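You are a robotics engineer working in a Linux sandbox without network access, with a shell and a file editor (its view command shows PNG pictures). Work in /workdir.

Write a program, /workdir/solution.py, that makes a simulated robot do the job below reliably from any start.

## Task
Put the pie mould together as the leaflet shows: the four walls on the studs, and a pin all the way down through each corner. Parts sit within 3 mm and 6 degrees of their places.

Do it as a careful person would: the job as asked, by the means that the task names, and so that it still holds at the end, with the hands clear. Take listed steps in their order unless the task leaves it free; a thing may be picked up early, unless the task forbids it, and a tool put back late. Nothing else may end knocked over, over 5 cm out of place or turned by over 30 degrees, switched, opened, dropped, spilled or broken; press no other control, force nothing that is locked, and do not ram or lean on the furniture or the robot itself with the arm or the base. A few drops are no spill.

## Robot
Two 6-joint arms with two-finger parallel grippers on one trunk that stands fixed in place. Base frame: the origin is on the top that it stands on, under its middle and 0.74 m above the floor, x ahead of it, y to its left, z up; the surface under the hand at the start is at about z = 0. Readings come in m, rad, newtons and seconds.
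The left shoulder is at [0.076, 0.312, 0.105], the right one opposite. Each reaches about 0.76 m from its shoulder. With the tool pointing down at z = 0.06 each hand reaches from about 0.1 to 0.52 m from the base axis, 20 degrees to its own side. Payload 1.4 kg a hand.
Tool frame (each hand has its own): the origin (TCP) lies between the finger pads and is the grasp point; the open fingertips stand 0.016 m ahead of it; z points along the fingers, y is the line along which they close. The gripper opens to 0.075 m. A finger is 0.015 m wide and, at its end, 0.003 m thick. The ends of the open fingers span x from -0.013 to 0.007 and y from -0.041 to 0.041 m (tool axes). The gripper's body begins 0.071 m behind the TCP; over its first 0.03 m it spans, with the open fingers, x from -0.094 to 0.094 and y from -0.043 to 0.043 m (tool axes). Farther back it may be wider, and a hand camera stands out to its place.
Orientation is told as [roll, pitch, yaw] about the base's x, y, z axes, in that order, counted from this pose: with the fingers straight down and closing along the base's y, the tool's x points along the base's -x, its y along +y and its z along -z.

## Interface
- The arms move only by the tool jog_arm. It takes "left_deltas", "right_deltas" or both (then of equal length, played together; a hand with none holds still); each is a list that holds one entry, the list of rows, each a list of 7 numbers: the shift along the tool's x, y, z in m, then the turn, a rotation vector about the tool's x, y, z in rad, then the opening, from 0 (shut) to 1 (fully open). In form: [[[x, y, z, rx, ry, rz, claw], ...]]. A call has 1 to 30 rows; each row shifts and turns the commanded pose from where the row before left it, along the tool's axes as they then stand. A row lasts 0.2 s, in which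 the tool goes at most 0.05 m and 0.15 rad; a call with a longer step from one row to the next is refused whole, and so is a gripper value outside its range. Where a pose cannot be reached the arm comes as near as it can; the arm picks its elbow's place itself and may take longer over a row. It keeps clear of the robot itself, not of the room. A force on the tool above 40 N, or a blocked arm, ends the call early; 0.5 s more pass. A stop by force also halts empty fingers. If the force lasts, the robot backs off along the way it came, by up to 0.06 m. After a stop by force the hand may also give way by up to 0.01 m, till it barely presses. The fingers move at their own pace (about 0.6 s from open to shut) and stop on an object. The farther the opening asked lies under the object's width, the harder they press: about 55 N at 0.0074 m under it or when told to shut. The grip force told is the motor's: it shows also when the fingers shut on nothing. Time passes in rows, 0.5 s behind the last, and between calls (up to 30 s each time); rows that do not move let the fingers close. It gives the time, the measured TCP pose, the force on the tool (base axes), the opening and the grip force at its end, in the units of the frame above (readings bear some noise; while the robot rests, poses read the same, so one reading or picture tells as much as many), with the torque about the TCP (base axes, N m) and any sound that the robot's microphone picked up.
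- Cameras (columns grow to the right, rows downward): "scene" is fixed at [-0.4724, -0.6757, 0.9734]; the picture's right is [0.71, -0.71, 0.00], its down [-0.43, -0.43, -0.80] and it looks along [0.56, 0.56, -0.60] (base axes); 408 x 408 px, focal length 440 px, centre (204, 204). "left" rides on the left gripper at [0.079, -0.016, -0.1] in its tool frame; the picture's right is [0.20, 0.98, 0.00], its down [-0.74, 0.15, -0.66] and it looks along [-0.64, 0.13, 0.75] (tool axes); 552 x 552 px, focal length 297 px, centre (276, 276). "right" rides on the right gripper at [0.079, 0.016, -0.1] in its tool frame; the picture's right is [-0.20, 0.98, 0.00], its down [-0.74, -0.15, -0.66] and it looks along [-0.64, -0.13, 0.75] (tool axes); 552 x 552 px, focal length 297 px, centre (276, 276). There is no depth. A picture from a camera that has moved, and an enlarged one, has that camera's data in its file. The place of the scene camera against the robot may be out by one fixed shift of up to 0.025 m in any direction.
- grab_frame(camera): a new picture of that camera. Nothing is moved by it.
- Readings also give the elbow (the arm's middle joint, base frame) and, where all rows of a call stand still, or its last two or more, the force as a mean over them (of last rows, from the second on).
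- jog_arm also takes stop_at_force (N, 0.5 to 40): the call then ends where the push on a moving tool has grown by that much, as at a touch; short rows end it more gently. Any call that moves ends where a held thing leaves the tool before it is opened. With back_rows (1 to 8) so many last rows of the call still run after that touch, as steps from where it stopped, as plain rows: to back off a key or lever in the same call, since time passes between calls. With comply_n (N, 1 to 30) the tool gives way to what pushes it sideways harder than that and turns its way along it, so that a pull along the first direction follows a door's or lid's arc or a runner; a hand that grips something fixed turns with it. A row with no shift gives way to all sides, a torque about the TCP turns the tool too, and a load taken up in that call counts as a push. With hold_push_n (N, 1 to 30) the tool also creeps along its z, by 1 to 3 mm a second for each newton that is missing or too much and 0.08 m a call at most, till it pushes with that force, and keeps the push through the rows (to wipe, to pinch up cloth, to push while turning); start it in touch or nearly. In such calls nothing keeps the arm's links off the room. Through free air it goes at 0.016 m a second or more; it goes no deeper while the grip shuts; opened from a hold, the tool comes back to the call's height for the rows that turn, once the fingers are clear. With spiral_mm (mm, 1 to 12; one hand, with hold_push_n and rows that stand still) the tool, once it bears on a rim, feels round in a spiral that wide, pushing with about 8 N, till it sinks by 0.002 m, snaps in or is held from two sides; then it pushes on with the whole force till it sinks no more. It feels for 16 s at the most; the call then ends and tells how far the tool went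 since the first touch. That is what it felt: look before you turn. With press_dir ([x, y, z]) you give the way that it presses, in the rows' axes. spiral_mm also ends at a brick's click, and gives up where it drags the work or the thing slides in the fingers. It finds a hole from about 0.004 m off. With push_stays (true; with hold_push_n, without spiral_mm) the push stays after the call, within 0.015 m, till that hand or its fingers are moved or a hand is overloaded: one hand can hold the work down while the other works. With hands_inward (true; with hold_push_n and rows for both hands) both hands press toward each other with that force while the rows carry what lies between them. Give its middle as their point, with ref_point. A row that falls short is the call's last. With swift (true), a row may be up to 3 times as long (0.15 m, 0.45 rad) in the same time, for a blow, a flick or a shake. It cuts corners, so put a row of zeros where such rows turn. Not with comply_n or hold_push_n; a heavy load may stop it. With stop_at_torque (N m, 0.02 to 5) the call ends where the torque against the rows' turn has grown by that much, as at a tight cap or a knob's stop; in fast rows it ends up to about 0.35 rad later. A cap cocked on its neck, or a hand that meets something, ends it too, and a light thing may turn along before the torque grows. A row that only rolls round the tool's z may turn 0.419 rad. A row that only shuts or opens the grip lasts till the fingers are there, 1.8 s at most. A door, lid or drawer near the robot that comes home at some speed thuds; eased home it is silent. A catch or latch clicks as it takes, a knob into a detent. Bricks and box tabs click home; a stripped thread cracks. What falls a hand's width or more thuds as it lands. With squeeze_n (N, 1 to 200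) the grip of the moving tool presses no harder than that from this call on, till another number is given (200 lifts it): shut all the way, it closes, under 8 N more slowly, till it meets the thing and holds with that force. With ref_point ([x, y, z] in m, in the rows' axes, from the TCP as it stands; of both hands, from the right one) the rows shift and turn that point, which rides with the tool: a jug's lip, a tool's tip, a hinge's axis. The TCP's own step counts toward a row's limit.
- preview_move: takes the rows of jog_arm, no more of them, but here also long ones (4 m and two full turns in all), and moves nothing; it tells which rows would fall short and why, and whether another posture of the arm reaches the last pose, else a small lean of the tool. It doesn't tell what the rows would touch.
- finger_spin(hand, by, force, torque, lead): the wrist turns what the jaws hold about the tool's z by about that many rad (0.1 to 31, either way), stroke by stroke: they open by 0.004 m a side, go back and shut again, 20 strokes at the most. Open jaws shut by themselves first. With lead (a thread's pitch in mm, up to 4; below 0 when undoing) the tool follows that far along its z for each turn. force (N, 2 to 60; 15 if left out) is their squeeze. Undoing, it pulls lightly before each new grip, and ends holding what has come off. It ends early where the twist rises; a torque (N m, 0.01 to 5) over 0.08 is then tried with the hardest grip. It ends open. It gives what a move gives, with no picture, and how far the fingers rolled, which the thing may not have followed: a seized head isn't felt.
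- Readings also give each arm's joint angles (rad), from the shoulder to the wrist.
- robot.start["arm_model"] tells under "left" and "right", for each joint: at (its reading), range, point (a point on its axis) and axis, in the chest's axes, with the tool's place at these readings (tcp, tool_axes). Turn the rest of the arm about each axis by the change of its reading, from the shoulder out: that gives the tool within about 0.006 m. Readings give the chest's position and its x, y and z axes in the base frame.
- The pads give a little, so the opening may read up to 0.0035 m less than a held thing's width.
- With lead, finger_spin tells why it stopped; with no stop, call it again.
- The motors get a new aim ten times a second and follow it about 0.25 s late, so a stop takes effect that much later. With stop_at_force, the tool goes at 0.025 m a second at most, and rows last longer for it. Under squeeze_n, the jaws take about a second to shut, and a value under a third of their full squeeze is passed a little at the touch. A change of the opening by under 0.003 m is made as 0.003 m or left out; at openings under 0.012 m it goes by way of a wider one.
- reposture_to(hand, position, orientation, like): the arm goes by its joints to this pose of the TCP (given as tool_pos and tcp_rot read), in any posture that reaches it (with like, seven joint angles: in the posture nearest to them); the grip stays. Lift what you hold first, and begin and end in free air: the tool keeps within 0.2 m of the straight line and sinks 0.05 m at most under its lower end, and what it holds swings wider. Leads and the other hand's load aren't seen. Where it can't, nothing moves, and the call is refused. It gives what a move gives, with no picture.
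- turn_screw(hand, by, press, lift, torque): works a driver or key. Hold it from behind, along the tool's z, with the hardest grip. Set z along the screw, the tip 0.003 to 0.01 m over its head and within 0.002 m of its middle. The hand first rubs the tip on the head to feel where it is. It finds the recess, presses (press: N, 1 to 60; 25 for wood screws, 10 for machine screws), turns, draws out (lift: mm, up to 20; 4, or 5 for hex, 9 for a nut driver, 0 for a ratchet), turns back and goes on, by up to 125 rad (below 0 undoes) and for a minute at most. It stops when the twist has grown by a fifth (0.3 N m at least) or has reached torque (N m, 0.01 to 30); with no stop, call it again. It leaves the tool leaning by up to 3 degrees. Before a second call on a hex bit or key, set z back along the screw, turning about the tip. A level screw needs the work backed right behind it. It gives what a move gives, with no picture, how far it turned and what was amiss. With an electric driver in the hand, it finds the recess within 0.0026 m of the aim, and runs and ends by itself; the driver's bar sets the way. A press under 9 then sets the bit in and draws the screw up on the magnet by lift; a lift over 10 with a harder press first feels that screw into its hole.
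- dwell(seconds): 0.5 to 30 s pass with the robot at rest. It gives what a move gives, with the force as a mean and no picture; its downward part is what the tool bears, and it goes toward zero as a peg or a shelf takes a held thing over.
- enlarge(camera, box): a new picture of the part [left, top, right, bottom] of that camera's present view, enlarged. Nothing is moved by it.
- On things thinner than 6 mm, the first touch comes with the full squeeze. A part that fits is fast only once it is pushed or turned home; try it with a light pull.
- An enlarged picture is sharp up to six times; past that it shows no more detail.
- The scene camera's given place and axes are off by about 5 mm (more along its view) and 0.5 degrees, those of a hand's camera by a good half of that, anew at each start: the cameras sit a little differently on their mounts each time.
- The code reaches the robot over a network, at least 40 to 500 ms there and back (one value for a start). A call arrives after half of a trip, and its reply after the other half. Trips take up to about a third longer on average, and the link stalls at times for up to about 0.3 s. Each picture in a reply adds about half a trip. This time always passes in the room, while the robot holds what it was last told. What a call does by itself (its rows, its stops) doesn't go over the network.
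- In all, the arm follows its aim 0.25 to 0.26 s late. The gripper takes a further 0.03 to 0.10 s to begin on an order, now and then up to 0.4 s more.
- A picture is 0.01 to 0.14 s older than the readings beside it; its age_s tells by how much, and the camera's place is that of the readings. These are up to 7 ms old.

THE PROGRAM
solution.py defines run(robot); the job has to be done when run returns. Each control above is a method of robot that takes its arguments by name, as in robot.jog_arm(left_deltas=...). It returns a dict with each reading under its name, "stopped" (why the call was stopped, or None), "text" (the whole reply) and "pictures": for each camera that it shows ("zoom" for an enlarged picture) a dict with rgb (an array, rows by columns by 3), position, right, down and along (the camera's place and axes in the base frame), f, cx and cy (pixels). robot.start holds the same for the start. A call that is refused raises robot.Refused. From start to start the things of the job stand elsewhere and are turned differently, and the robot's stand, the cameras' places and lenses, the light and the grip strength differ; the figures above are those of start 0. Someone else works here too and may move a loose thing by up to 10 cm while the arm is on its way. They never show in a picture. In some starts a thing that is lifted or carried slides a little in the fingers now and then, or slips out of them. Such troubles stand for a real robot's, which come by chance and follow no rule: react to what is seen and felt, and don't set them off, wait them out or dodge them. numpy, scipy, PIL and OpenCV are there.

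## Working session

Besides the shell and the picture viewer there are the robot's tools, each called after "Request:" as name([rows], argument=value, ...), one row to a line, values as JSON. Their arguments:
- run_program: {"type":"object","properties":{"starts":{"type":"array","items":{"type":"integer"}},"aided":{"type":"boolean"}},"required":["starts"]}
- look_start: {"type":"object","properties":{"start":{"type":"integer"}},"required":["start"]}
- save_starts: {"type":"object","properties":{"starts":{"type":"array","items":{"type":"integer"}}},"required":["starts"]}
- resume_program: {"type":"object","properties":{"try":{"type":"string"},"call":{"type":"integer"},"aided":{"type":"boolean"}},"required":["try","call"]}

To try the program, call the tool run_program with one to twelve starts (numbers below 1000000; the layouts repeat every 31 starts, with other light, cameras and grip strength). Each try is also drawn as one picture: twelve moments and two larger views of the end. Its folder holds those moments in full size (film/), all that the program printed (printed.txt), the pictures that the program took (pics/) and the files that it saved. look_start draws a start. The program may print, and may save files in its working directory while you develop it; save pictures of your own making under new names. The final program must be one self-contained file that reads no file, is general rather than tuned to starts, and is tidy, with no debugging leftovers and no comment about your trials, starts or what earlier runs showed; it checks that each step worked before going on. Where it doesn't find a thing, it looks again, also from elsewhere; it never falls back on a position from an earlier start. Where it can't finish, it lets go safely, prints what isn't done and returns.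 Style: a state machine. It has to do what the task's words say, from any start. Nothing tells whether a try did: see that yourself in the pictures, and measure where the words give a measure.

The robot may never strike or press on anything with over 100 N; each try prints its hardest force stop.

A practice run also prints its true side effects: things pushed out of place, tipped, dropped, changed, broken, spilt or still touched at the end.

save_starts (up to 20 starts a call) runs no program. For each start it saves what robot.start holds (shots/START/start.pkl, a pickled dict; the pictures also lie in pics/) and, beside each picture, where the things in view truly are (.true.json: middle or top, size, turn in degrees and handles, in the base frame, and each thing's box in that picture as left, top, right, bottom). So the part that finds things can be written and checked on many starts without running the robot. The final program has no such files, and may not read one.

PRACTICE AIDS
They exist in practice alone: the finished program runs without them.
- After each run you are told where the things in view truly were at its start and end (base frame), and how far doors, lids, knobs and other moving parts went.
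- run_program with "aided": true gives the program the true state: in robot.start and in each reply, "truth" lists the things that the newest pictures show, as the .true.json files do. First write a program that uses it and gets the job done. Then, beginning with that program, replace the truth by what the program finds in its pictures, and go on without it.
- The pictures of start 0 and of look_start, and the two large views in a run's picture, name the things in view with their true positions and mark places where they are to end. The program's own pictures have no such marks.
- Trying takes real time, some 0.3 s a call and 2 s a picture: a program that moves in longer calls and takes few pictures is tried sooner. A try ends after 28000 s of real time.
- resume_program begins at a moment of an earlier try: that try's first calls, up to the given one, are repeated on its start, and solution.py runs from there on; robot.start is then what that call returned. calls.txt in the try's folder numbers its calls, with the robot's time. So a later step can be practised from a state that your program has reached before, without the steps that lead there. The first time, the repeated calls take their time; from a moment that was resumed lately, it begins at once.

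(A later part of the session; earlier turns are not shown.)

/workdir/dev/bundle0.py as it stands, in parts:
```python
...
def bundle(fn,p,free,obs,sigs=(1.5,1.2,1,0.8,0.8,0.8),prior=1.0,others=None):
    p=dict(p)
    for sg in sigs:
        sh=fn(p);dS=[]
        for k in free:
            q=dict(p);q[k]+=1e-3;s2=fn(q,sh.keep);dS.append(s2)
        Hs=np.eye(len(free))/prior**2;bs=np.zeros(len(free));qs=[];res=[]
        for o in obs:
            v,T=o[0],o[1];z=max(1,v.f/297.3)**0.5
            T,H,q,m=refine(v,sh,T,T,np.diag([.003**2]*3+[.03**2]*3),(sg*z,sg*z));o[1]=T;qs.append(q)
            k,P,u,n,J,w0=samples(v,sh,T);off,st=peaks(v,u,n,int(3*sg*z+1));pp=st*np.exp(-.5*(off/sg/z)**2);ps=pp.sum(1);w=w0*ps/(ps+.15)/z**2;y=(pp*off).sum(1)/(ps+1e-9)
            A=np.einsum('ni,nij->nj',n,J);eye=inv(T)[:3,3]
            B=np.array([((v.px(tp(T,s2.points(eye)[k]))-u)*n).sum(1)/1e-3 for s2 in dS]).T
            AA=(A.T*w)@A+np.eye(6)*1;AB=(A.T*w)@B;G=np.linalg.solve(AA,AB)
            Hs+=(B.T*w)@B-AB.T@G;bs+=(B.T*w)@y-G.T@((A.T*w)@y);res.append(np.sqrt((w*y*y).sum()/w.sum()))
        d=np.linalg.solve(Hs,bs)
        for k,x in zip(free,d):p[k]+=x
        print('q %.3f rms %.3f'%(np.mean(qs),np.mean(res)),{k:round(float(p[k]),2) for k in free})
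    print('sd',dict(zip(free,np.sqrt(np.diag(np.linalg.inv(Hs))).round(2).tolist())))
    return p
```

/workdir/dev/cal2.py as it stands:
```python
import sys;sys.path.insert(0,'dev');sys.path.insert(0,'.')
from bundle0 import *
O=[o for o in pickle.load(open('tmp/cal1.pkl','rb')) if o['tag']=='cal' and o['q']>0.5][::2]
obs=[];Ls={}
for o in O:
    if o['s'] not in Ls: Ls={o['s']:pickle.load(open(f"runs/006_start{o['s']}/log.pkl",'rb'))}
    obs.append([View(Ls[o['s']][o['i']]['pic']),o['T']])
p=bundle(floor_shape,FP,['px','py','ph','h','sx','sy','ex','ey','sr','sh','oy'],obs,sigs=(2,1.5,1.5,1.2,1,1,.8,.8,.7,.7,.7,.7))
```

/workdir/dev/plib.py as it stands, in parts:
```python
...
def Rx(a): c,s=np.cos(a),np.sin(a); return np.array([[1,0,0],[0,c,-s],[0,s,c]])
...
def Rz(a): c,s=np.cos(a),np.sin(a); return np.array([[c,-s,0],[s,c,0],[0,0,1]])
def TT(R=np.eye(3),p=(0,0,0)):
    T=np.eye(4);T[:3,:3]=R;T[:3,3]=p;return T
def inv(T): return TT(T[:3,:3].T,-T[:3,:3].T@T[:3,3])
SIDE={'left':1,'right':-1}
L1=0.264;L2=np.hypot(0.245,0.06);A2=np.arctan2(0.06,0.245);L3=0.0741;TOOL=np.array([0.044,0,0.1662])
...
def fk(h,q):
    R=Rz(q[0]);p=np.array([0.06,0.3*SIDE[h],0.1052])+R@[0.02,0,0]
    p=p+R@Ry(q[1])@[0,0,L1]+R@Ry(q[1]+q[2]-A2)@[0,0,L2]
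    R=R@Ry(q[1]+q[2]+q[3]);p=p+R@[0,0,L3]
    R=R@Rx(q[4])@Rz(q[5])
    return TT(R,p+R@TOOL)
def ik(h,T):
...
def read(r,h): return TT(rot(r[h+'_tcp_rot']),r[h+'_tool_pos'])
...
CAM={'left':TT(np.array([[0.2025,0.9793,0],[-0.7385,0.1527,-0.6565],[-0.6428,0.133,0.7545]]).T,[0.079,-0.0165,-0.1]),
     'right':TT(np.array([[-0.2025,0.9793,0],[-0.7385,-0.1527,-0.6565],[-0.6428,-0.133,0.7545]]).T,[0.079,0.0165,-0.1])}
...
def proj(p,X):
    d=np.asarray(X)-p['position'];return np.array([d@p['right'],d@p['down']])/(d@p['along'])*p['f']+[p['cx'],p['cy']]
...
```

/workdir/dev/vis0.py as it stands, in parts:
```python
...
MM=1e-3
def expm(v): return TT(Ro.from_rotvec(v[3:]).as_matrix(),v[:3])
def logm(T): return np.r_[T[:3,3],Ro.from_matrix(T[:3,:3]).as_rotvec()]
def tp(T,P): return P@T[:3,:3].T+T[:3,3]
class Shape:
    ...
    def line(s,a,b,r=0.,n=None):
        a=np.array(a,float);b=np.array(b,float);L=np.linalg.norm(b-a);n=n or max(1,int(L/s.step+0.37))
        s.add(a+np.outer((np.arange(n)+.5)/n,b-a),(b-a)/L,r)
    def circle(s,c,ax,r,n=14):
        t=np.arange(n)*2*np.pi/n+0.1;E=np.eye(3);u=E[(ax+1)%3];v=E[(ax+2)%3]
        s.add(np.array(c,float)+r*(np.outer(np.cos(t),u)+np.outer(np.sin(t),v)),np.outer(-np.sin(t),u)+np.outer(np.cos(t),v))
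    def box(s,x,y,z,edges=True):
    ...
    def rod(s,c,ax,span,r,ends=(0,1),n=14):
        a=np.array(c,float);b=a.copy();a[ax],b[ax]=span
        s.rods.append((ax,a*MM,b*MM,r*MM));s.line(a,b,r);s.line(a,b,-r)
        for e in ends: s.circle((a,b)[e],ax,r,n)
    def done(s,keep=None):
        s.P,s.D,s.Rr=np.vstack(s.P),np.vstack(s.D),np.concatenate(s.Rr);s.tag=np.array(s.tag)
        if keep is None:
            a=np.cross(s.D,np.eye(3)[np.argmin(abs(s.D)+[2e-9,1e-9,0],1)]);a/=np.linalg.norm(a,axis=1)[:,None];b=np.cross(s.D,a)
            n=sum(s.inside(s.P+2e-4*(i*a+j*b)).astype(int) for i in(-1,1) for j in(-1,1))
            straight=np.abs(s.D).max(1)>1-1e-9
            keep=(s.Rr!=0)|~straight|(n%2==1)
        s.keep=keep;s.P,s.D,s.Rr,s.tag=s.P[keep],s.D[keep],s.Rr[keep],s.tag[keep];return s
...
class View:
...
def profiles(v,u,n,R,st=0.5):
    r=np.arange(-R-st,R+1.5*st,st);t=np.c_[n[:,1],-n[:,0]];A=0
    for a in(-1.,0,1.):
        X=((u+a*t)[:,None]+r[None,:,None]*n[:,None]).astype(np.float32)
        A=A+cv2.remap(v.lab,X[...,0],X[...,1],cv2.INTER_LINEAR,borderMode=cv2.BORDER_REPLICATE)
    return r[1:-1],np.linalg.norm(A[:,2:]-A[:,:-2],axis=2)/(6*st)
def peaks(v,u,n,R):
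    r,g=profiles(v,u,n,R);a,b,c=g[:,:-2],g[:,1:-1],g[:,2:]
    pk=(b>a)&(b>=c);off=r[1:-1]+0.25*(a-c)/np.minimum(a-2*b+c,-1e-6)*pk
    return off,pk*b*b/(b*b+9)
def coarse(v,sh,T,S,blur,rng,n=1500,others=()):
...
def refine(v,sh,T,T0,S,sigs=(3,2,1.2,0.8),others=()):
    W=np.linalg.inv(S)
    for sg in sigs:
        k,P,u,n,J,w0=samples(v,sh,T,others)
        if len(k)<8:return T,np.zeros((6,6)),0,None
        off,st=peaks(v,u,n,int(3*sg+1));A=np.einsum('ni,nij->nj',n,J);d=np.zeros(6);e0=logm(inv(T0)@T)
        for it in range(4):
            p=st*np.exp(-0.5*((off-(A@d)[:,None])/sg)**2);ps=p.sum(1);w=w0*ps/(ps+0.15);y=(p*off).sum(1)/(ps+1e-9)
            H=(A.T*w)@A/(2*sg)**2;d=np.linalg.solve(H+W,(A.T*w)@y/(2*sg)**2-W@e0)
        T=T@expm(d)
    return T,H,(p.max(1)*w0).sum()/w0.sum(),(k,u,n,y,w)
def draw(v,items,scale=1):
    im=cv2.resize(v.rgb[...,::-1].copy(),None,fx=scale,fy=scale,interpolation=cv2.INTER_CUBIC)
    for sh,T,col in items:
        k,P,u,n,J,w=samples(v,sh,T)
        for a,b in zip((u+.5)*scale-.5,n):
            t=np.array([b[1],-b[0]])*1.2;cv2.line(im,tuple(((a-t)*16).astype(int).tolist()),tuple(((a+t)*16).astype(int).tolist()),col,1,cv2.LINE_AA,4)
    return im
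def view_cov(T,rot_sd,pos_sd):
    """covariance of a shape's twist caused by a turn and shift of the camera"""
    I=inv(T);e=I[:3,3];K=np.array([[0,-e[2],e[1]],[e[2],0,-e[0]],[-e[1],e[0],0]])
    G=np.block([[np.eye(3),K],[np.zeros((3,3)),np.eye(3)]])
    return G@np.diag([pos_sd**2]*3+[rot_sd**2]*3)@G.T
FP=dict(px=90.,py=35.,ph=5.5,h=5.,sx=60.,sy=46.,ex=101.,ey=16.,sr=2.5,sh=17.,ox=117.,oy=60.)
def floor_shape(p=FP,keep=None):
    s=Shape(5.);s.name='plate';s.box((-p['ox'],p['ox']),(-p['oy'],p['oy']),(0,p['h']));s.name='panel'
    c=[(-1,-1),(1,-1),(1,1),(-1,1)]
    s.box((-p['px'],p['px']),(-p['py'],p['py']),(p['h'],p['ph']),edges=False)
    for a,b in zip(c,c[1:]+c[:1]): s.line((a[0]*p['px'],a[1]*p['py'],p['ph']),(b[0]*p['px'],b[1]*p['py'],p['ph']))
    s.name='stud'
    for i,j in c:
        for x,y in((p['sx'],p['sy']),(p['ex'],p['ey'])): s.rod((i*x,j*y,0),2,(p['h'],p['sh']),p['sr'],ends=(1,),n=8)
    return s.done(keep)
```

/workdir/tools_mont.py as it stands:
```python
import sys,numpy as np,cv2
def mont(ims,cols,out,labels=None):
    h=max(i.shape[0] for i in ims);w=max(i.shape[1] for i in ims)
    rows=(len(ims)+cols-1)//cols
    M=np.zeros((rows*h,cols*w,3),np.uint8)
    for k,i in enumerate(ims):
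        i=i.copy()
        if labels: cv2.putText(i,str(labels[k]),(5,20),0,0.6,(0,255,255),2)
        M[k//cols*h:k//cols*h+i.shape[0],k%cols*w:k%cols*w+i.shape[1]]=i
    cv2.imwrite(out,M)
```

View /workdir/tmp/a.png

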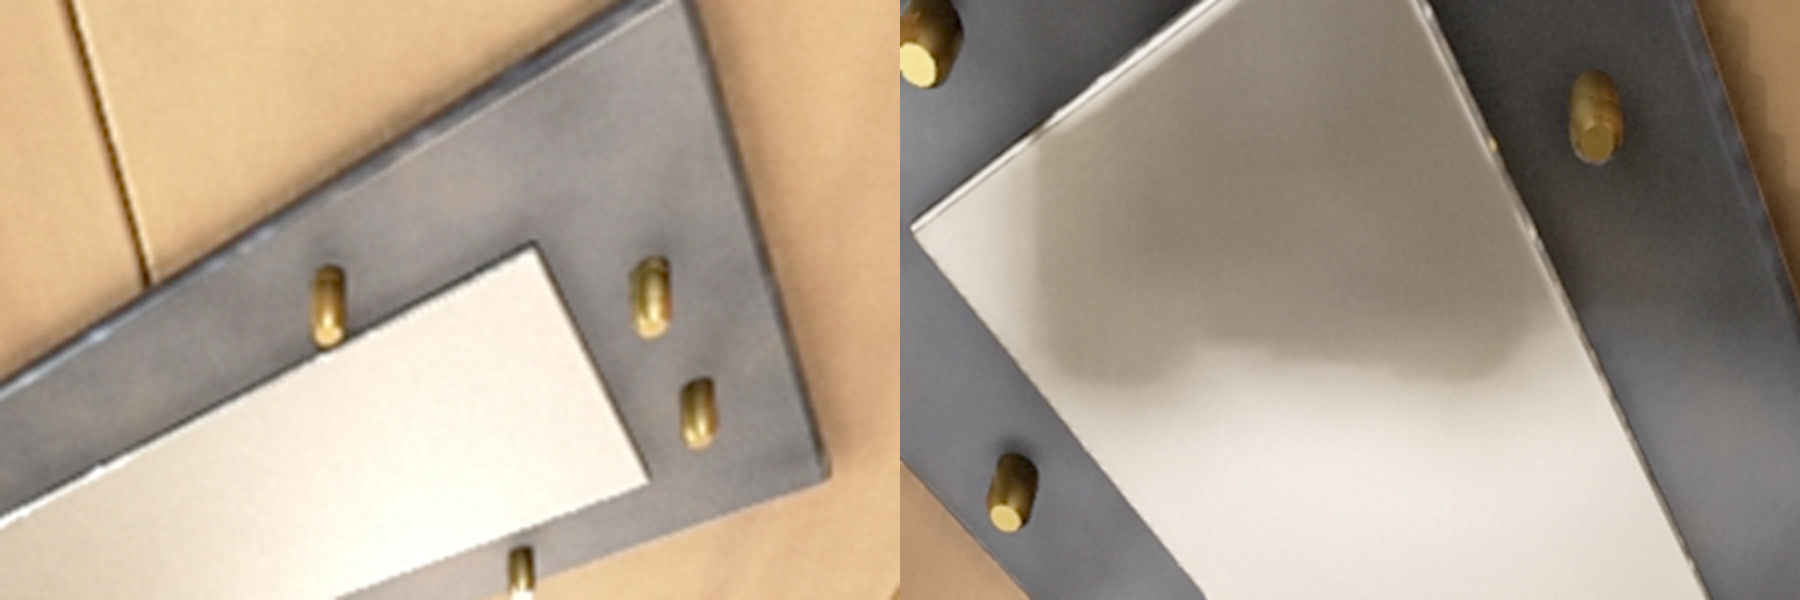

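```bash
cd /workdir; python3 - <<'E'
s=open('dev/vis0.py').read()
s=s.replace('''def peaks(v,u,n,R):
    r,g=profiles(v,u,n,R);a,b,c=g[:,:-2],g[:,1:-1],g[:,2:]
    pk=(b>a)&(b>=c);off=r[1:-1]+0.25*(a-c)/np.minimum(a-2*b+c,-1e-6)*pk
    return off,pk*b*b/(b*b+9)''','''def peaks(v,u,n,R,span):
    r,g=profiles(v,u,n,R);a,b,c=g[:,:-2],g[:,1:-1],g[:,2:]
    pk=(b>a)&(b>=c);off=r[1:-1]+0.25*(a-c)/np.minimum(a-2*b+c,-1e-6)*pk
    dn=n@u.T-(n*u).sum(1)[:,None];t=np.c_[n[:,1],-n[:,0]];dt=t@u.T-(t*u).sum(1)[:,None]
    near=(abs(n@n.T)>0.97)&(abs(dt)<0.6*span[:,None])&(abs(dn)>0.3+0.12*abs(dt))
    hi=np.where(near&(dn>0),dn,99).min(1)/2;lo=np.where(near&(dn<0),dn,-99).max(1)/2
    return off,pk*b*b/(b*b+9)*((off<hi[:,None])&(off>lo[:,None]))*np.clip(np.minimum(hi,-lo)/1.5,0.3,1)[:,None]''')
s=s.replace("off,st=peaks(v,u,n,int(3*sg+1));","off,st=peaks(v,u,n,int(3*sg+1),sh.step*MM*w0*v.f/tp(T,P)[:,2]);")
s=s.replace("FP=dict(px=90.,py=35.,ph=5.5,h=5.,sx=60.,sy=46.,ex=101.,ey=16.,sr=2.5,sh=17.,ox=117.,oy=60.)","FP=dict(px=89.5,py=34.,ph=8.,h=5.,sx=60.,sy=46.,ex=101.5,ey=16.,sr=2.5,tr=1.7,sh=17.,ox=117.,oy=60.)")
s=s.replace('''    s.box((-p['px'],p['px']),(-p['py'],p['py']),(p['h'],p['ph']),edges=False)
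    for a,b in zip(c,c[1:]+c[:1]): s.line((a[0]*p['px'],a[1]*p['py'],p['ph']),(b[0]*p['px'],b[1]*p['py'],p['ph']))
''','''    s.box((-p['px'],p['px']),(-p['py'],p['py']),(p['h'],p['ph']))
''')
s=s.replace("s.rod((i*x,j*y,0),2,(p['h'],p['sh']),p['sr'],ends=(1,),n=8)","s.rod((i*x,j*y,0),2,(p['h'],p['sh']-2.5),p['sr'],ends=());s.circle((i*x,j*y,p['sh']),2,p['tr'],8)")
open('dev/vis0.py','w').write(s)
s=open('dev/bundle0.py').read()
s=s.replace("peaks(v,u,n,int(3*sg*z+1))","peaks(v,u,n,int(3*sg*z+1),sh.step*MM*w0*v.f/tp(T,P)[:,2])")
open('dev/bundle0.py','w').write(s)
s=open('dev/cal2.py').read()
s=s.replace("'sr','sh','oy'","'sr','tr','oy'").replace("o['T']])","o['T']@TT(p=[0,0,-0.002])])")
open('dev/cal2.py','w').write(s)
E
python3 dev/cal2.py
```

```text
q 0.752 rms 0.672 {'px': 89.76, 'py': 34.02, 'ph': 9.49, 'h': 5.94, 'sx': 60.27, 'sy': 46.36, 'ex': 102.05, 'ey': 16.11, 'sr': 2.36, 'tr': 2.07, 'oy': 59.81}
q 0.763 rms 0.490 {'px': 89.8, 'py': 33.95, 'ph': 9.84, 'h': 6.33, 'sx': 60.37, 'sy': 46.49, 'ex': 102.22, 'ey': 16.14, 'sr': 2.39, 'tr': 2.09, 'oy': 59.73}
q 0.766 rms 0.479 {'px': 89.81, 'py': 33.92, 'ph': 10.04, 'h': 6.52, 'sx': 60.42, 'sy': 46.54, 'ex': 102.3, 'ey': 16.16, 'sr': 2.41, 'tr': 2.1, 'oy': 59.71}
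q 0.751 rms 0.441 {'px': 89.79, 'py': 33.9, 'ph': 10.09, 'h': 6.58, 'sx': 60.42, 'sy': 46.54, 'ex': 102.3, 'ey': 16.17, 'sr': 2.5, 'tr': 2.09, 'oy': 59.7}
q 0.734 rms 0.420 {'px': 89.78, 'py': 33.89, 'ph': 10.1, 'h': 6.6, 'sx': 60.42, 'sy': 46.53, 'ex': 102.29, 'ey': 16.17, 'sr': 2.57, 'tr': 2.06, 'oy': 59.71}
q 0.734 rms 0.418 {'px': 89.78, 'py': 33.89, 'ph': 10.1, 'h': 6.61, 'sx': 60.42, 'sy': 46.53, 'ex': 102.29, 'ey': 16.18, 'sr': 2.59, 'tr': 2.06, 'oy': 59.71}
q 0.708 rms 0.396 {'px': 89.78, 'py': 33.89, 'ph': 10.1, 'h': 6.61, 'sx': 60.43, 'sy': 46.52, 'ex': 102.29, 'ey': 16.17, 'sr': 2.64, 'tr': 2.04, 'oy': 59.73}
q 0.709 rms 0.394 {'px': 89.78, 'py': 33.88, 'ph': 10.11, 'h': 6.6, 'sx': 60.43, 'sy': 46.52, 'ex': 102.29, 'ey': 16.18, 'sr': 2.66, 'tr': 2.03, 'oy': 59.73}
q 0.692 rms 0.378 {'px': 89.78, 'py': 33.87, 'ph': 10.12, 'h': 6.61, 'sx': 60.43, 'sy': 46.52, 'ex': 102.29, 'ey': 16.18, 'sr': 2.69, 'tr': 2.03, 'oy': 59.75}
q 0.692 rms 0.376 {'px': 89.78, 'py': 33.87, 'ph': 10.12, 'h': 6.61, 'sx': 60.43, 'sy': 46.52, 'ex': 102.29, 'ey': 16.18, 'sr': 2.7, 'tr': 2.02, 'oy': 59.75}
q 0.692 rms 0.377 {'px': 89.78, 'py': 33.87, 'ph': 10.13, 'h': 6.61, 'sx': 60.43, 'sy': 46.53, 'ex': 102.29, 'ey': 16.18, 'sr': 2.71, 'tr': 2.02, 'oy': 59.76}
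q 0.692 rms 0.376 {'px': 89.78, 'py': 33.87, 'ph': 10.13, 'h': 6.62, 'sx': 60.43, 'sy': 46.53, 'ex': 102.3, 'ey': 16.18, 'sr': 2.71, 'tr': 2.02, 'oy': 59.76}
sd {'px': 0.03, 'py': 0.02, 'ph': 0.04, 'h': 0.04, 'sx': 0.03, 'sy': 0.03, 'ex': 0.03, 'ey': 0.03, 'sr': 0.03, 'tr': 0.01, 'oy': 0.02}
```

```bash
cd /workdir; sed -i 's/^FP=dict.*/FP=dict(px=89.8,py=33.9,ph=10.0,h=6.5,sx=60.4,sy=46.5,ex=102.3,ey=16.2,sr=2.7,tr=2.0,sh=17.,ox=117.,oy=59.8)/' dev/vis0.py; python3 dev/cal1.py > tmp/o.txt
cat > dev/cal3.py <<'E'
import sys;sys.path.insert(0,'dev');sys.path.insert(0,'.')
from vis0 import *
from scipy.optimize import least_squares
O=[o for o in pickle.load(open('tmp/cal1.pkl','rb')) if o['q']>0.5]
# joint-space errors
for s in [0,1,2,3]:
  for h in SIDE:
    print(s,h)
    for o in O:
        if o['s']==s and o['h']==h:
            M=read(o['state'],h);q=ik(h,M);Tt=o['TF']@inv(o['T'])@inv(CAM[h]);qt=ik(h,Tt);qc=ik(h,o['cmd'])
            print(o['tag'][:3],'q',q.round(2),'err',np.degrees(qt-q).round(1),'cmd-read',np.degrees(qc-q).round(1),np.array(o['state'][h+'_contact_force']))
E
python3 dev/cal3.py
```

```text
0 left
sur q [-0.36 -0.2   1.57  1.48  0.29 -1.58] err [-0.6 -1.6  1.1  0.1 -1.4 -2.1] cmd-read [ 0.6 -0.  -0.1 -0.   0.4  0.4] [-0.9  0.2 -0.6]
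cal q [-1.01 -0.09  1.85  1.2  -0.52 -1.74] err [-0.9  0.  -0.2  1.7 -1.7 -2.8] cmd-read [-0.1  0.5  0.3 -0.3 -0.6 -0.2] [0.9 1.2 0.2]
cal q [-0.95  0.35  1.27  1.32 -0.13  0.26] err [-0.2  0.2 -0.7  0.8 -1.3 -1.9] cmd-read [ 0.2  0.5 -0.5  0.2  0.3  0.1] [-2.1  2.5 -1.1]
cal q [-0.25  0.23  1.54  1.49  0.64  1.91] err [-0.1 -0.2 -0.7  0.5 -1.  -1.5] cmd-read [ 0.  -0.1  0.2  0.2  0.2  0.4] [ 5.2 -1.2  1.5]
cal q [-0.76  0.29  1.45  1.3  -0.19 -1.75] err [-0.4 -0.  -0.3  1.4 -1.5 -2.4] cmd-read [-0.3  0.1 -0.3  0.1 -0.4 -0.4] [-4.  5. -3.]
cal q [-0.9   0.03  1.75  0.92 -0.34 -1.83] err [-0.8 -0.1  0.2  1.2 -1.8 -2.1] cmd-read [-0.3 -0.3  0.3 -0.2 -0.4 -0. ] [ 2.4 -3.8  2.9]
cal q [-1.01  0.27  1.45  1.47 -0.56 -1.17] err [-0.5  0.2 -0.6  1.3 -1.2 -2.6] cmd-read [-0.2  0.6 -0.6  0.3 -0.2  0.3] [-2.4  5.3 -3.9]
0 right
sur q [ 0.8  -0.2   1.57  1.48 -0.3   1.57] err [ 1.8  0.1  0.2  0.3  3.8 -5.5] cmd-read [ 0.2 -0.  -0.  -0.1 -0.2  0.2] [-1.8 -2.5 -5. ]
cal q [0.86 0.06 1.71 1.06 0.12 1.5 ] err [ 2.5  0.6 -0.1  0.8  4.3 -5.2] cmd-read [ 0.3  0.5  0.4 -0.4  0.3  0.3] [4.1 3.7 2.4]
cal q [ 0.75  0.04  1.76  1.08 -0.06  0.99] err [ 2.4 -0.1  0.5  0.4  4.  -5.4] cmd-read [-0.1 -0.   0.   0.3 -0.1 -0.3] [ 1.5  4.2 -0.9]
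cal q [ 0.62  0.73  0.77  1.47 -0.46  0.49] err [ 2.   0.7 -1.2  1.5  3.9 -5.4] cmd-read [-0.   0.7 -1.2  0.7 -0.1 -0.2] [-8.5 -4.  -4. ]
cal q [ 0.57  0.59  1.06  1.45 -0.57 -1.39] err [ 2.1  1.2 -2.2  2.3  4.9 -5.3] cmd-read [-0.1 -0.5  0.3 -0.1 -0.1 -0.3] [-5.7 -1.  -1.3]
cal q [ 0.57  0.67  0.95  1.26 -0.57  0.16] err [ 1.4  2.4 -3.6  3.4  3.  -6.6] cmd-read [-0.1  0.4 -0.  -0.2  0.   0.1] [-4.5 -2.9 -2.1]
cal q [0.8  0.46 1.18 1.14 0.09 1.15] err [ 2.3  0.9 -0.9  1.3  4.3 -5.5] cmd-read [ 0.3 -0.5  0.4 -0.2  0.6  0.2] [1.9 1.7 0.6]
1 left
sur q [-0.8  -0.2   1.57  1.49  0.3  -1.57] err [-4.7 -2.2 -0.1 -3.1 -0.8 -6.6] cmd-read [ 0.1  0.1 -0.  -0.7  0.2 -0.1] [1.5 0.6 1.8]
sur q [-0.36 -0.2   1.57  1.48  0.29 -1.59] err [-1.4 -5.1  3.2 -3.6  1.  -3.4] cmd-read [ 0.6 -0.2  0.   0.1  0.4  1.1] [ 0.  -1.1 -1.3]
cal q [-0.52  0.44  1.35  1.5   0.4  -0.65] err [-1.3 -5.5  6.6 -6.8  1.3 -3.7] cmd-read [-0.1  0.3 -0.4 -0.2  0.3 -0.2] [-4.6  2.  -1.2]
cal q [-0.38  0.    1.97  1.07  0.52 -1.63] err [-1.6 -4.8  3.3 -4.4  0.6 -3.8] cmd-read [ 0.  -0.2 -0.   0.2  0.  -0.2] [ 3.9 -1.7  2.2]
cal q [-0.99  0.31  1.35  1.33  0.03  0.97] err [-1.7 -3.   3.7 -4.3  0.8 -3.6] cmd-read [-0.2  0.   0.1  0.1 -0.2  0.1] [-2.2  3.6 -2.7]
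cal q [-0.26 -0.18  1.98  1.1   0.36 -1.85] err [-1.  -4.5  2.3 -2.9  0.8 -2.8] cmd-read [ 0.1 -0.6  0.6 -0.4  0.1 -0.1] [-2.4 -1.5 -0.9]
cal q [-0.82  0.06  1.57  1.22 -0.06 -0.93] err [-3.6 -3.   2.5 -3.3 -0.6 -4.8] cmd-read [-0.5 -0.   0.1 -0.1 -0.5  0.2] [-4.1  4.5 -4.8]
cal q [-0.82  0.09  1.55  1.23  0.09 -0.69] err [-3.2 -3.8  3.3 -3.9 -0.2 -4.4] cmd-read [ 0.1 -0.   0.3 -0.3  0.2  0.4] [-2.8  2.7 -2.2]
1 right
sur q [ 0.79 -0.2   1.57  1.48 -0.3   1.56] err [-0.1  0.6  0.   1.3  2.1 -1.4] cmd-read [ 0.4 -0.2  0.2  0.  -0.1  0.3] [ 2.1  0.  -0.1]
sur q [ 0.36 -0.2   1.57  1.48 -0.3   1.57] err [-1.5  1.   0.7  0.5  0.3 -2.7] cmd-read [-0.6  0.  -0.2  0.  -0.2 -0. ] [1.9 1.4 3.7]
cal q [ 0.79 -0.28  1.98  0.98 -0.45 -1.3 ] err [-1.7  1.4 -1.   2.4  1.  -3.3] cmd-read [ 0.2 -0.3  0.4 -0.2 -0.2 -0.4] [3.7 3.5 2.8]
cal q [ 0.85  0.01  1.63  1.15 -0.34 -1.36] err [-1.3  1.9 -1.9  2.5  1.3 -2.8] cmd-read [ 0.2  0.5 -0.5  0.3  0.2 -0.3] [-2.3 -3.9 -4.6]
cal q [ 0.55  0.01  1.76  1.07 -0.42  0.62] err [-0.1  1.4 -0.9  1.6  1.8 -1.5] cmd-read [-0.2 -0.2  0.6 -0.6 -0.1  0.4] [3.  1.9 1.5]
cal q [ 0.5   0.29  1.59  1.13 -0.58  1.14] err [ 0.4  2.4 -2.9  3.2  2.  -1.5] cmd-read [-0.1  0.3  0.2 -0.5 -0.3  0.4] [2.3 1.3 1.4]
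cal q [ 0.74  0.23  1.44  1.12 -0.21 -1.09] err [-0.7  2.1 -2.4  2.5  1.5 -2.4] cmd-read [ 0.2 -0.3  0.  -0.3  0.2 -0.4] [3.5 2.6 0.8]
2 left
sur q [-0.79 -0.21  1.57  1.48  0.3  -1.56] err [-1.4  0.3 -0.1  0.9 -2.6 -1.8] cmd-read [-0.3  0.3 -0.2 -0.1  0.1 -0.3] [ 1.5 -1.2  2.1]
sur q [-0.35 -0.21  1.58  1.48  0.3  -1.57] err [ 0.2  0.4 -0.3  1.2 -0.7 -0.5] cmd-read [ 0.1  0.5 -0.6  0.1  0.2 -0.3] [ 0.7 -0.5  0. ]
cal q [-0.21  0.15  1.67  1.25  0.42 -0.38] err [ 0.4  0.8 -1.3  2.3 -0.8 -0.3] cmd-read [-0.3  0.2  0.4 -0.1  0.3 -0.3] [2.6 0.5 2.8]
cal q [-0.99  0.17  1.5   1.3  -0.07  1.12] err [ 1.1  0.3 -0.1  1.6 -1.   0.4] cmd-read [-0.  -0.1 -0.2  0.3 -0.2  0.6] [-0.4  2.6 -2.3]
cal q [-0.9   0.04  1.79  0.81 -0.26 -0.73] err [-0.6  0.5  0.1  1.3 -1.8 -0.3] cmd-read [ 0.3 -0.5  0.4 -0.2 -0.  -0.3] [ 1.1 -1.   1.7]
cal q [-0.62  0.1   1.69  1.21  0.04 -1.55] err [-1.1  0.8 -1.1  1.8 -2.3 -1.3] cmd-read [ 0.1  0.3 -0.6  0.4  0.1 -0.1] [-2.4  1.2 -2.8]
cal q [-0.5   0.24  1.47  1.15  0.33  0.52] err [ 0.4  0.5 -0.8  2.2 -1.2 -0.1] cmd-read [ 0.3  0.3 -0.4  0.1  0.4  0.3] [ 3.5 -2.8  1.3]
cal q [-0.94  0.46  1.18  1.28  0.03 -0.08] err [ 0.1  0.6 -0.4  1.8 -1.6 -0.3] cmd-read [ 0.2  0.6 -0.7  0.4 -0.2 -0. ] [-4.4  5.6 -3.8]
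2 right
sur q [ 0.36 -0.2   1.57  1.47 -0.3   1.57] err [-0.8 -3.4  4.1 -3.3  0.3  0.3] cmd-read [-0.6 -0.1 -0.2  0.4 -0.1 -0.1] [-1.7 -1.1 -4. ]
cal q [ 1.01  0.75  0.71  1.51  0.25 -0.94] err [ 1.  -1.1  2.7 -3.5  1.3  1.7] cmd-read [ 0.2 -0.9  2.1 -1.2  0.5 -0.5] [-4.5 -6.5 -4.6]
cal q [ 0.6   0.28  1.39  1.14 -0.35  1.07] err [ 1.2 -2.2  3.5 -3.8  2.   1.7] cmd-read [-0.3 -0.4  0.2 -0.1 -0.2  0.1] [-3.1 -2.  -2.7]
cal q [ 0.73  0.53  1.07  1.39 -0.49 -0.23] err [ 0.6 -2.4  4.3 -4.6  1.4  1.6] cmd-read [ 0.1 -0.3  0.7 -0.4 -0.3 -0.2] [-5.3 -2.3 -2.5]
cal q [ 0.84  0.56  0.94  1.41 -0.26 -1.24] err [ 0.9 -2.4  4.3 -4.6  1.5  2. ] cmd-read [ 0.1 -0.2  0.2 -0.   0.4 -0.4] [1.5 2.  1.4]
cal q [ 0.53  0.01  1.92  0.8  -0.56  0.6 ] err [ 0.3 -2.   3.3 -3.8  0.9  1.1] cmd-read [-0.2 -0.2  0.3  0.  -0.2  0.2] [ 1.3  1.3 -2.1]
cal q [ 0.72  0.33  1.36  1.16 -0.02  0.05] err [ 0.3 -2.4  3.7 -4.   1.1  1.2] cmd-read [ 0.1  0.1 -0.2  0.1  0.1 -0.5] [-3.5 -3.7 -3.6]
3 left
sur q [-0.79 -0.21  1.58  1.48  0.3  -1.57] err [ 2.6 -0.4  1.1  2.3  1.9 -4.3] cmd-read [-0.3  0.4 -0.5  0.2  0.2 -0.3] [-0.3  2.  -1.9]
sur q [-0.35 -0.21  1.58  1.48  0.3  -1.57] err [ 3.3  0.4  0.5  1.9  2.9 -3.3] cmd-read [ 0.   0.4 -0.7  0.2  0.1 -0.2] [ 0.8 -0.9  1.8]
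cal q [-0.36  0.14  1.71  1.    0.4  -1.74] err [ 2.9  1.6 -1.2  2.8  2.9 -3.9] cmd-read [-0.   0.2  0.2 -0.1  0.5 -0.2] [-0.5  0.7  1.1]
cal q [-0.47  0.71  0.89  1.41  0.66  0.32] err [ 2.3  2.1 -3.3  5.3  1.7 -3.9] cmd-read [-0.1  0.4 -0.4  0.4  0.2  0.3] [-8.8  2.8 -3.8]
cal q [-0.89  0.04  1.79  0.81 -0.26 -0.73] err [ 2.5 -0.7  1.6  1.4  2.9 -4.2] cmd-read [-0.3 -0.5  0.3 -0.3 -0.2 -0.1] [ 2.7 -1.5  1.1]
cal q [-0.99  0.74  0.66  1.48 -0.38 -0.55] err [ 1.5 -0.6  2.   0.8  1.5 -5.1] cmd-read [-0.3  0.3 -0.4 -0.2 -0.4  0.5] [-4.7  8.8 -4.6]
cal q [-0.77  0.27  1.48  0.92  0.14  0.1 ] err [ 2.3 -0.   0.8  2.5  2.5 -4.3] cmd-read [ 0.3 -0.9  1.1 -0.7  0.3  0.5] [ 0.2 -0.7 -0.1]
cal q [-0.46  0.38  1.42  0.91  0.41  0.03] err [ 2.7  1.5 -1.7  4.   2.9 -3.7] cmd-read [ 0.2  0.4 -0.4  0.1  0.3 -0.3] [ 3.3 -0.7  0.1]
3 right
sur q [ 0.35 -0.2   1.57  1.48 -0.3   1.57] err [ 1.2 -3.2  2.5 -1.9  1.5  2. ] cmd-read [-0.1  0.  -0.1  0.2  0.  -0.3] [-0.8 -1.3 -2.1]
cal q [ 0.8   0.51  1.09  1.46  0.11 -0.72] err [ 0.8 -1.7  2.2 -2.4  1.4  2.1] cmd-read [ 0.1  0.2  0.1 -0.2  0.6 -0.3] [-4.6 -6.1 -4.8]
cal q [ 0.28  0.22  1.63  0.97 -0.45  0.52] err [ 0.  -2.7  3.  -2.4  0.9  1.2] cmd-read [-0.1 -0.4  0.3 -0.2 -0.1  0.6] [-1.1 -0.1 -0.3]
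cal q [ 0.45 -0.08  1.91  0.83 -0.16  1.05] err [ 1.  -2.5  1.8 -1.   1.9  1.6] cmd-read [ 0.4 -0.3  0.4 -0.2  0.6  0.4] [2.5 1.1 1.5]
cal q [ 0.37  0.34  1.24  1.35 -0.11  1.02] err [ 0.8 -2.2  2.2 -1.6  1.4  1.6] cmd-read [ 0.3  0.6 -1.   0.7  0.5  0.1] [-5.3 -1.5 -3.9]
cal q [ 0.43 -0.23  1.95  0.94 -0.39 -1.48] err [-0.5 -2.5  1.6 -1.3  0.2  0.8] cmd-read [ 0.3 -0.4  0.6 -0.5 -0.2 -0.4] [ 2.1 -0.6  2.7]
cal q [ 1.    0.5   1.2   1.33  0.65 -0.21] err [ 1.4 -0.2  0.1 -0.   1.9  2.9] cmd-read [ 0.2  0.8 -0.9  0.9  0.3  0.6] [-1.9 -5.8 -3.2]
```

```bash
cd /workdir; cat > dev/cal4.py <<'E'
import sys;sys.path.insert(0,'dev');sys.path.insert(0,'.')
from vis0 import *
from scipy.optimize import least_squares
from scipy.sparse import lil_matrix
O=[o for o in pickle.load(open('tmp/cal1.pkl','rb')) if o['q']>0.5]
S=sorted({o['s'] for o in O});print(len(O))
Ls={}
for s in S:
    L=pickle.load(open(f'runs/006_start{s}/log.pkl','rb'));Ls[s]=[(l['h'],ik(l['h'],l['cmd'])) for l in L]
def grav(h,q):
    # torques per unit of: forearm mass, hand mass
    def hts(q):
        T=fk(h,q);e=L1*np.cos(q[1]);w=e+L2*np.cos(q[1]+q[2]-A2)
        return np.array([0.6*e*0.5+0.9*(e+w)/2+0.4*w+0.9*(T[2,3]-(T[:3,:3]@[0.04,0,0.12])[2])])
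    return np.array([(hts(q)-hts(q+1e-4*e))[0]/1e-4*9.81 for e in np.eye(6)])
for o in O:
    h=o['h'];o['qr']=ik(h,read(o['state'],h));o['g']=grav(h,o['qr']);o['e']=ik(h,o['cmd'])-o['qr']
    prev=Ls[o['s']][o['i']-1][1] if o['i'] not in(0,6,12,18) else np.array([0,-0.2,1.57,1.48,0,0])
    o['dir']=np.tanh((ik(h,o['cmd'])-prev)/0.01)
    o['W']=np.linalg.cholesky(np.linalg.inv(np.linalg.inv(o['H']*4)+view_cov(o['T'],0.001,0.0003))).T
def model(o,G,a,fl,use):
    q=o['qr']+a[:6]+use[0]*G[:6]*o['g']+use[1]*G[6:12]*o['dir']+use[2]*G[12:18]*o['e']*100
    C=fk(o['h'],q)@CAM[o['h']]@expm(a[6:12]+use[3]*G[18+6*(o['h']=='left'):][:6]);TF=o['TF']@expm(np.array([fl[0],fl[1],G[30],0,0,fl[2]]))
    return inv(C)@TF
def run(use):
    n=31+len(S)*27
    def res(x):
        r=[]
        for o in O:
            b=x[31+S.index(o['s'])*27:][:27];r.append(o['W']@logm(inv(o['T'])@model(o,x[:31],b[12*(o['h']=='left'):][:12],b[24:],use)))
        pr=np.r_[[0.05]*31,np.tile(np.r_[np.tile([.05]*6+[.002]*3+[.005]*3,2),.0003,.0003,.005],len(S))]
        return np.r_[np.concatenate(r),x/pr]
    J=lil_matrix((len(O)*6+n,n))
    for i,o in enumerate(O):
        J[6*i:6*i+6,:31]=1;k=31+S.index(o['s'])*27;J[6*i:6*i+6,k+24:k+27]=1;k+=12*(o['h']=='left');J[6*i:6*i+6,k:k+12]=1
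    for i in range(n):J[len(O)*6+i,i]=1
    from scipy.optimize._numdiff import approx_derivative
    x=np.zeros(n)
    for it in range(6):
        r=res(x);A=approx_derivative(res,x,method='2-point',abs_step=1e-6,sparsity=J).toarray();w=np.ones(len(r))
        if it>1:w[:len(O)*6]=np.repeat(1/(1+(r[:len(O)*6].reshape(-1,6)**2).sum(1)/30),6)
        x=x-np.linalg.solve((A.T*w)@A,(A.T*w)@r)
    E=[]
    for o in O:
        b=x[31+S.index(o['s'])*27:][:27];Tm=model(o,x[:31],b[12*(o['h']=='left'):][:12],b[24:],use);E.append(logm(inv(o['T'])@Tm))
    E=np.array(E);print(use,'chi',np.median((res(x)[:len(O)*6].reshape(-1,6)**2).sum(1)),'floor-frame resid mm',np.median(abs(E[:,:3]),0)*1480,'deg',np.degrees(np.median(abs(E[:,3:]),0))*1.48)
    print('  grav',np.degrees(x[:6]),'dir',np.degrees(x[6:12]),'e',x[12:18]*100,'\n  camR',x[18:24],'camL',x[24:30],'z',x[30])
    return x
for use in [(0,0,0,1),(1,0,0,1),(1,1,0,1),(1,0,1,1),(1,1,1,1)]: x=run(use)
B=x[31:].reshape(-1,27);A=np.vstack([B[:,:12],B[:,12:24]]);print(np.c_[np.degrees(A[:,:6]),A[:,6:9]*1000,np.degrees(A[:,9:])].round(1))
print(np.array([o['g'] for o in O]).mean(0),np.array([o['g'] for o in O]).std(0))
E
python3 dev/cal4.py
```

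```text
180
(0, 0, 0, 1) chi 28.94584514189644 floor-frame resid mm [0.9311 0.9765 1.3261] deg [0.4135 0.3115 0.1813]
  grav [0. 0. 0. 0. 0. 0.] dir [0. 0. 0. 0. 0. 0.] e [0. 0. 0. 0. 0. 0.] 
  camR [-0.0013  0.0009 -0.0038 -0.0027  0.0049 -0.0064] camL [ 0.0031  0.0009 -0.0027 -0.0007 -0.0116  0.0143] z 0.0032561416862661396
(1, 0, 0, 1) chi 26.52413530125588 floor-frame resid mm [0.9406 0.9169 1.2275] deg [0.3557 0.3035 0.1894]
  grav [ 0.      0.0404  0.0931  0.5016 -0.7079  3.089 ] dir [0. 0. 0. 0. 0. 0.] e [0. 0. 0. 0. 0. 0.] 
  camR [-0.001   0.0008 -0.0036 -0.0035  0.0041 -0.0062] camL [ 0.0031  0.001  -0.0026 -0.0009 -0.0114  0.0138] z 0.003191430455022349
(1, 1, 0, 1) chi 24.63391082838129 floor-frame resid mm [0.8759 0.8327 1.2152] deg [0.3927 0.2996 0.1604]
  grav [ 0.      0.0526 -0.0212  0.5113 -0.7347  0.6444] dir [-0.0848 -0.0178  0.0616  0.0255 -0.037  -0.0232] e [0. 0. 0. 0. 0. 0.] 
  camR [-0.0012  0.0011 -0.0039 -0.0036  0.0049 -0.0065] camL [ 0.0033  0.001  -0.0031 -0.0012 -0.0121  0.0133] z 0.0031242485923704626
(1, 0, 1, 1) chi 26.035211235292337 floor-frame resid mm [0.8888 0.8254 1.2417] deg [0.3722 0.2944 0.2002]
  grav [ 0.      0.048   0.0096  0.5683 -0.3912  2.2091] dir [0. 0. 0. 0. 0. 0.] e [-0.1621 -0.0549  0.1058  0.1464  0.126  -0.0169] 
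  camR [-0.0011  0.001  -0.0038 -0.0035  0.0042 -0.0057] camL [ 0.0033  0.001  -0.003  -0.001  -0.0114  0.0135] z 0.0028563514575672207
(1, 1, 1, 1) chi 24.155203919086414 floor-frame resid mm [0.7979 0.9382 1.124 ] deg [0.3902 0.289  0.1629]
  grav [ 0.      0.0499 -0.0139  0.565  -0.5354  1.5635] dir [-0.1259  0.0182  0.0551  0.0072 -0.1163 -0.0815] e [ 0.2583 -0.0949  0.0197  0.1073  0.372   0.2203] 
  camR [-0.0011  0.0009 -0.0037 -0.0037  0.0047 -0.0061] camL [ 0.0033  0.001  -0.003  -0.0012 -0.0118  0.0129] z 0.0028799468891376762
[[ 1.7 -0.4  1.  -0.2  3.6 -4.9  2.2  0.9 -0.7  0.1  0.1 -0.1]
 [-0.2  0.6 -0.9  1.7  2.1  0.3 -0.6 -2.9  1.3  0.1 -0.2 -0.1]
 [ 0.9 -1.4  2.4 -3.5  1.2  1.7  0.2  1.1  1.1 -0.1  0.   0. ]
 [ 0.3 -1.2  1.4 -2.1  0.5  0.5  0.9  2.5 -2.5 -0.2 -0.2 -0.2]
 [ 2.  -2.3  1.7 -3.8  0.6  2.1  3.7 -0.2 -4.2 -0.4  0.  -0.2]
 [-0.7  0.5 -1.3  3.4  1.6 -2.8 -0.6  2.3  2.9  0.4  0.3  0.2]
 [ 0.8 -0.5  0.8 -0.8  2.6 -0.8  1.7  1.2  4.2 -0.   0.1 -0. ]
 [ 0.1  1.6 -3.1  4.   2.5 -0.7 -0.9 -0.4 -1.5  0.4 -0.3 -0.2]
 [ 0.8 -2.2  2.1 -3.   1.4  1.6 -2.9 -0.5  3.9  0.1  0.   0.2]
 [ 1.6 -2.   2.6 -4.2  1.1  2.3 -3.  -0.7 -3.4 -0.2 -0.1  0.1]
 [-1.4  0.1 -0.3  2.7 -1.1  0.8  0.8 -2.1 -4.1 -0.1  0.1  0. ]
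 [ 1.3 -1.4  0.8 -1.2  2.4 -0.4 -1.4 -1.3  2.9  0.1  0.2  0.2]
 [-0.1 -0.4  0.3 -0.  -1.  -2.3  0.4  3.   0.3 -0.1  0.2  0.1]
 [-1.8 -1.4  1.9 -4.   1.1 -2.8 -0.5  0.9 -9.1 -0.3 -0.5 -0.4]
 [ 0.7  0.5 -1.1  2.1 -1.1 -1.3 -1.3 -2.3  0.3  0.1 -0.1 -0. ]
 [ 2.1 -0.4  0.8  1.6  1.8 -7.  -1.6  0.8 -0.9  0.3  0.   0. ]
 [ 0.3  1.1 -1.9  2.9 -2.8  4.3 -1.5  0.9  5.3  0.2 -0.1  0. ]
 [-0.2 -0.4 -0.5  0.3  0.5 -0.3  1.1  0.8 -1.1  0.   0.  -0.1]
 [-1.3  1.1 -2.5  2.8 -2.8  3.2 -1.5 -4.8  8.   0.2  0.1  0.2]
 [ 1.5  1.9 -3.3  5.1  0.5  2.6  1.  -3.   3.2  0.3 -0.  -0. ]
 [-1.4 -0.9  0.  -1.8 -1.4  3.2  0.2  1.7 -0.9  0.   0.1  0.1]
 [-1.2 -0.4 -0.8 -0.1 -2.1  1.3  2.6  0.  -0.8 -0.5 -0.2 -0.3]
 [-1.  -0.8  0.2 -1.  -0.9  1.   1.   4.9 -6.4 -0.1  0.1  0.1]
 [ 0.8  1.5 -1.6  2.8 -1.9 -0.7  0.  -2.9  2.2 -0.1  0.3  0.2]]
[ 0.      5.1108  4.4571  0.2578  0.0175 -0.0003] [0.     1.8383 0.2082 0.1528 0.139  0.0112]
```

```bash
cd /workdir; cat >> dev/vis0.py <<'E'
SP=dict(a=35.,t=1.,H=60.3,rr=1.7,ry=0.3,ra=33.,fl=27.,fy=17.5,ft=3.,hx=16.,hy=11.,hr=3.75,kx=42.5,ky=7.,kr=6.5,ki=4.8,k0=31.,k1=62.,n0=32.,n1=39.,ny=2.2)
LP=dict(SP,a=92.,ra=92.,fl=78.,hx=60.,kx=98.,k0=0.,k1=30.,n0=87.,n1=95.)
def wall_shape(p,keep=None):
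    s=Shape(3. if p['a']<50 else 4.)
    s.name='plate';s.box((-p['a'],p['a']),(-p['t'],p['t']),(0,p['H']))
    s.name='rim';s.rod((0,p['ry'],p['H']),0,(-p['ra'],p['ra']),p['rr'],ends=())
    s.name='flange';s.box((-p['fl'],p['fl']),(0,p['fy']),(0,p['ft']))
    for i in(-1,1):
        s.name='hole'
        for z in(0,p['ft']): s.circle((i*p['hx'],p['hy'],z),2,p['hr'])
        s.name='knuckle';s.rod((i*p['kx'],p['ky'],0),2,(p['k0'],p['k1']),p['kr'],n=18)
        s.name='mouth';s.circle((i*p['kx'],p['ky'],p['k1']),2,p['ki'])
        s.name='neck';s.box((i*p['n0'],i*p['n1']),(-p['t'],p['ny']),(p['k0'],p['k1']))
    return s.done(keep)
def truth_pose(t,sign=1):
    R=Rz(np.radians(t['yaw']))@Rx(sign*np.radians(t['tilt']))
    return TT(R,np.array(t['centre'])-R@[0,0.008,0.031])
E
cat > dev/wall1.py <<'E'
import sys;sys.path.insert(0,'dev');sys.path.insert(0,'.')
from bundle0 import *
from tools_mont import mont
rng=np.random.default_rng(0);SH={'long mould wall':wall_shape(LP),'short mould wall':wall_shape(SP)};ims=[];lab=[];out=[]
for s in [2,28]:
    L=pickle.load(open(f'runs/005_start{s}/log.pkl','rb'))
    for i in range(0,len(L),2):
        l=L[i]
        if l['tag'] not in SH:continue
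        v=View(l['pic']);z=View(L[i+1]['pic']);sh=SH[l['tag']]
        t=min([t for t in l['truth'] if t['name']==l['tag']],key=lambda t:np.linalg.norm(proj(l['pic'],t['centre'])-[276,130]))
        best=None
        for fl in(0,180):
          for sg in((1,-1) if t['tilt'] else (1,)):
            T0=inv(v.T)@truth_pose(dict(t,yaw=t['yaw']+fl),sg);S=view_cov(T0,0.04,0.005)
            T,sc=coarse(v,sh,T0,S,4,rng,4000);T,sc=coarse(v,sh,T,S/9,1.5,rng);T,H,q,_=refine(v,sh,T,T0,S*4)
            if best is None or sc>best[0]:best=(sc,T,fl,sg,q)
        T,H,q,_=refine(z,sh,best[1],best[1],S,(5,3,2,1.5));print(s,i,t['name'],t['yaw'],t['tilt'],best[0],best[2:],q)
        out.append((s,i,l['tag'],T));ims.append(draw(z,[(sh,T,(0,255,0))]));lab.append(f'{s}:{i}')
pickle.dump(out,open('tmp/wall1.pkl','wb'));mont(ims,4,'tmp/a.png',lab)
E
python3 dev/wall1.py
```

```text
2 4 long mould wall -90.0 0 0.4531822293120424 (180, 1, np.float64(0.562123877583931)) 0.6844401985468135
2 6 long mould wall -90.0 0 0.5062678522513681 (180, 1, np.float64(0.5509708167676043)) 0.6053297418817617
2 8 short mould wall 176.0 0 0.5358959794363028 (180, 1, np.float64(0.5188983377998444)) 0.4366761747600002
2 10 short mould wall 176.0 0 0.4199548578359371 (180, 1, np.float64(0.40896792763942746)) 0.426683645992552
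2 14 long mould wall 98.0 0 0.46888361237830123 (180, 1, np.float64(0.44791210626669503)) 0.4932014074616285
2 16 short mould wall -156.0 95 0.6088538337585334 (180, -1, np.float64(0.6305241545069342)) 0.5902962038769867
2 18 short mould wall -156.0 95 0.5150925151902557 (180, -1, np.float64(0.6211289514926954)) 0.6301057375621476
28 4 long mould wall -27.0 90 0.4503137364607644 (0, -1, np.float64(0.64707700799656)) 0.6479703646722467
28 6 long mould wall -27.0 90 0.38444608159425353 (180, 1, np.float64(0.5636263389781748)) 0.6566539975687056
28 8 short mould wall -42.0 90 0.5413367784825264 (0, -1, np.float64(0.68590358526763)) 0.5105942890042111
28 10 short mould wall -42.0 90 0.49721732301022425 (180, 1, np.float64(0.4420310341210423)) 0.4986848229821395
28 14 long mould wall 113.0 100 0.4935918417494335 (180, -1, np.float64(0.4245108254657195)) 0.5305673747745645
28 16 long mould wall 113.0 100 0.4507298943474393 (180, -1, np.float64(0.6092012133815897)) 0.6310682241839802
28 18 short mould wall -155.0 0 0.5744961390959751 (180, 1, np.float64(0.5368849226265779)) 0.5064809612091306
28 20 short mould wall -155.0 0 0.44149798674125035 (180, 1, np.float64(0.3775082532302919)) 0.41619586010878706
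```

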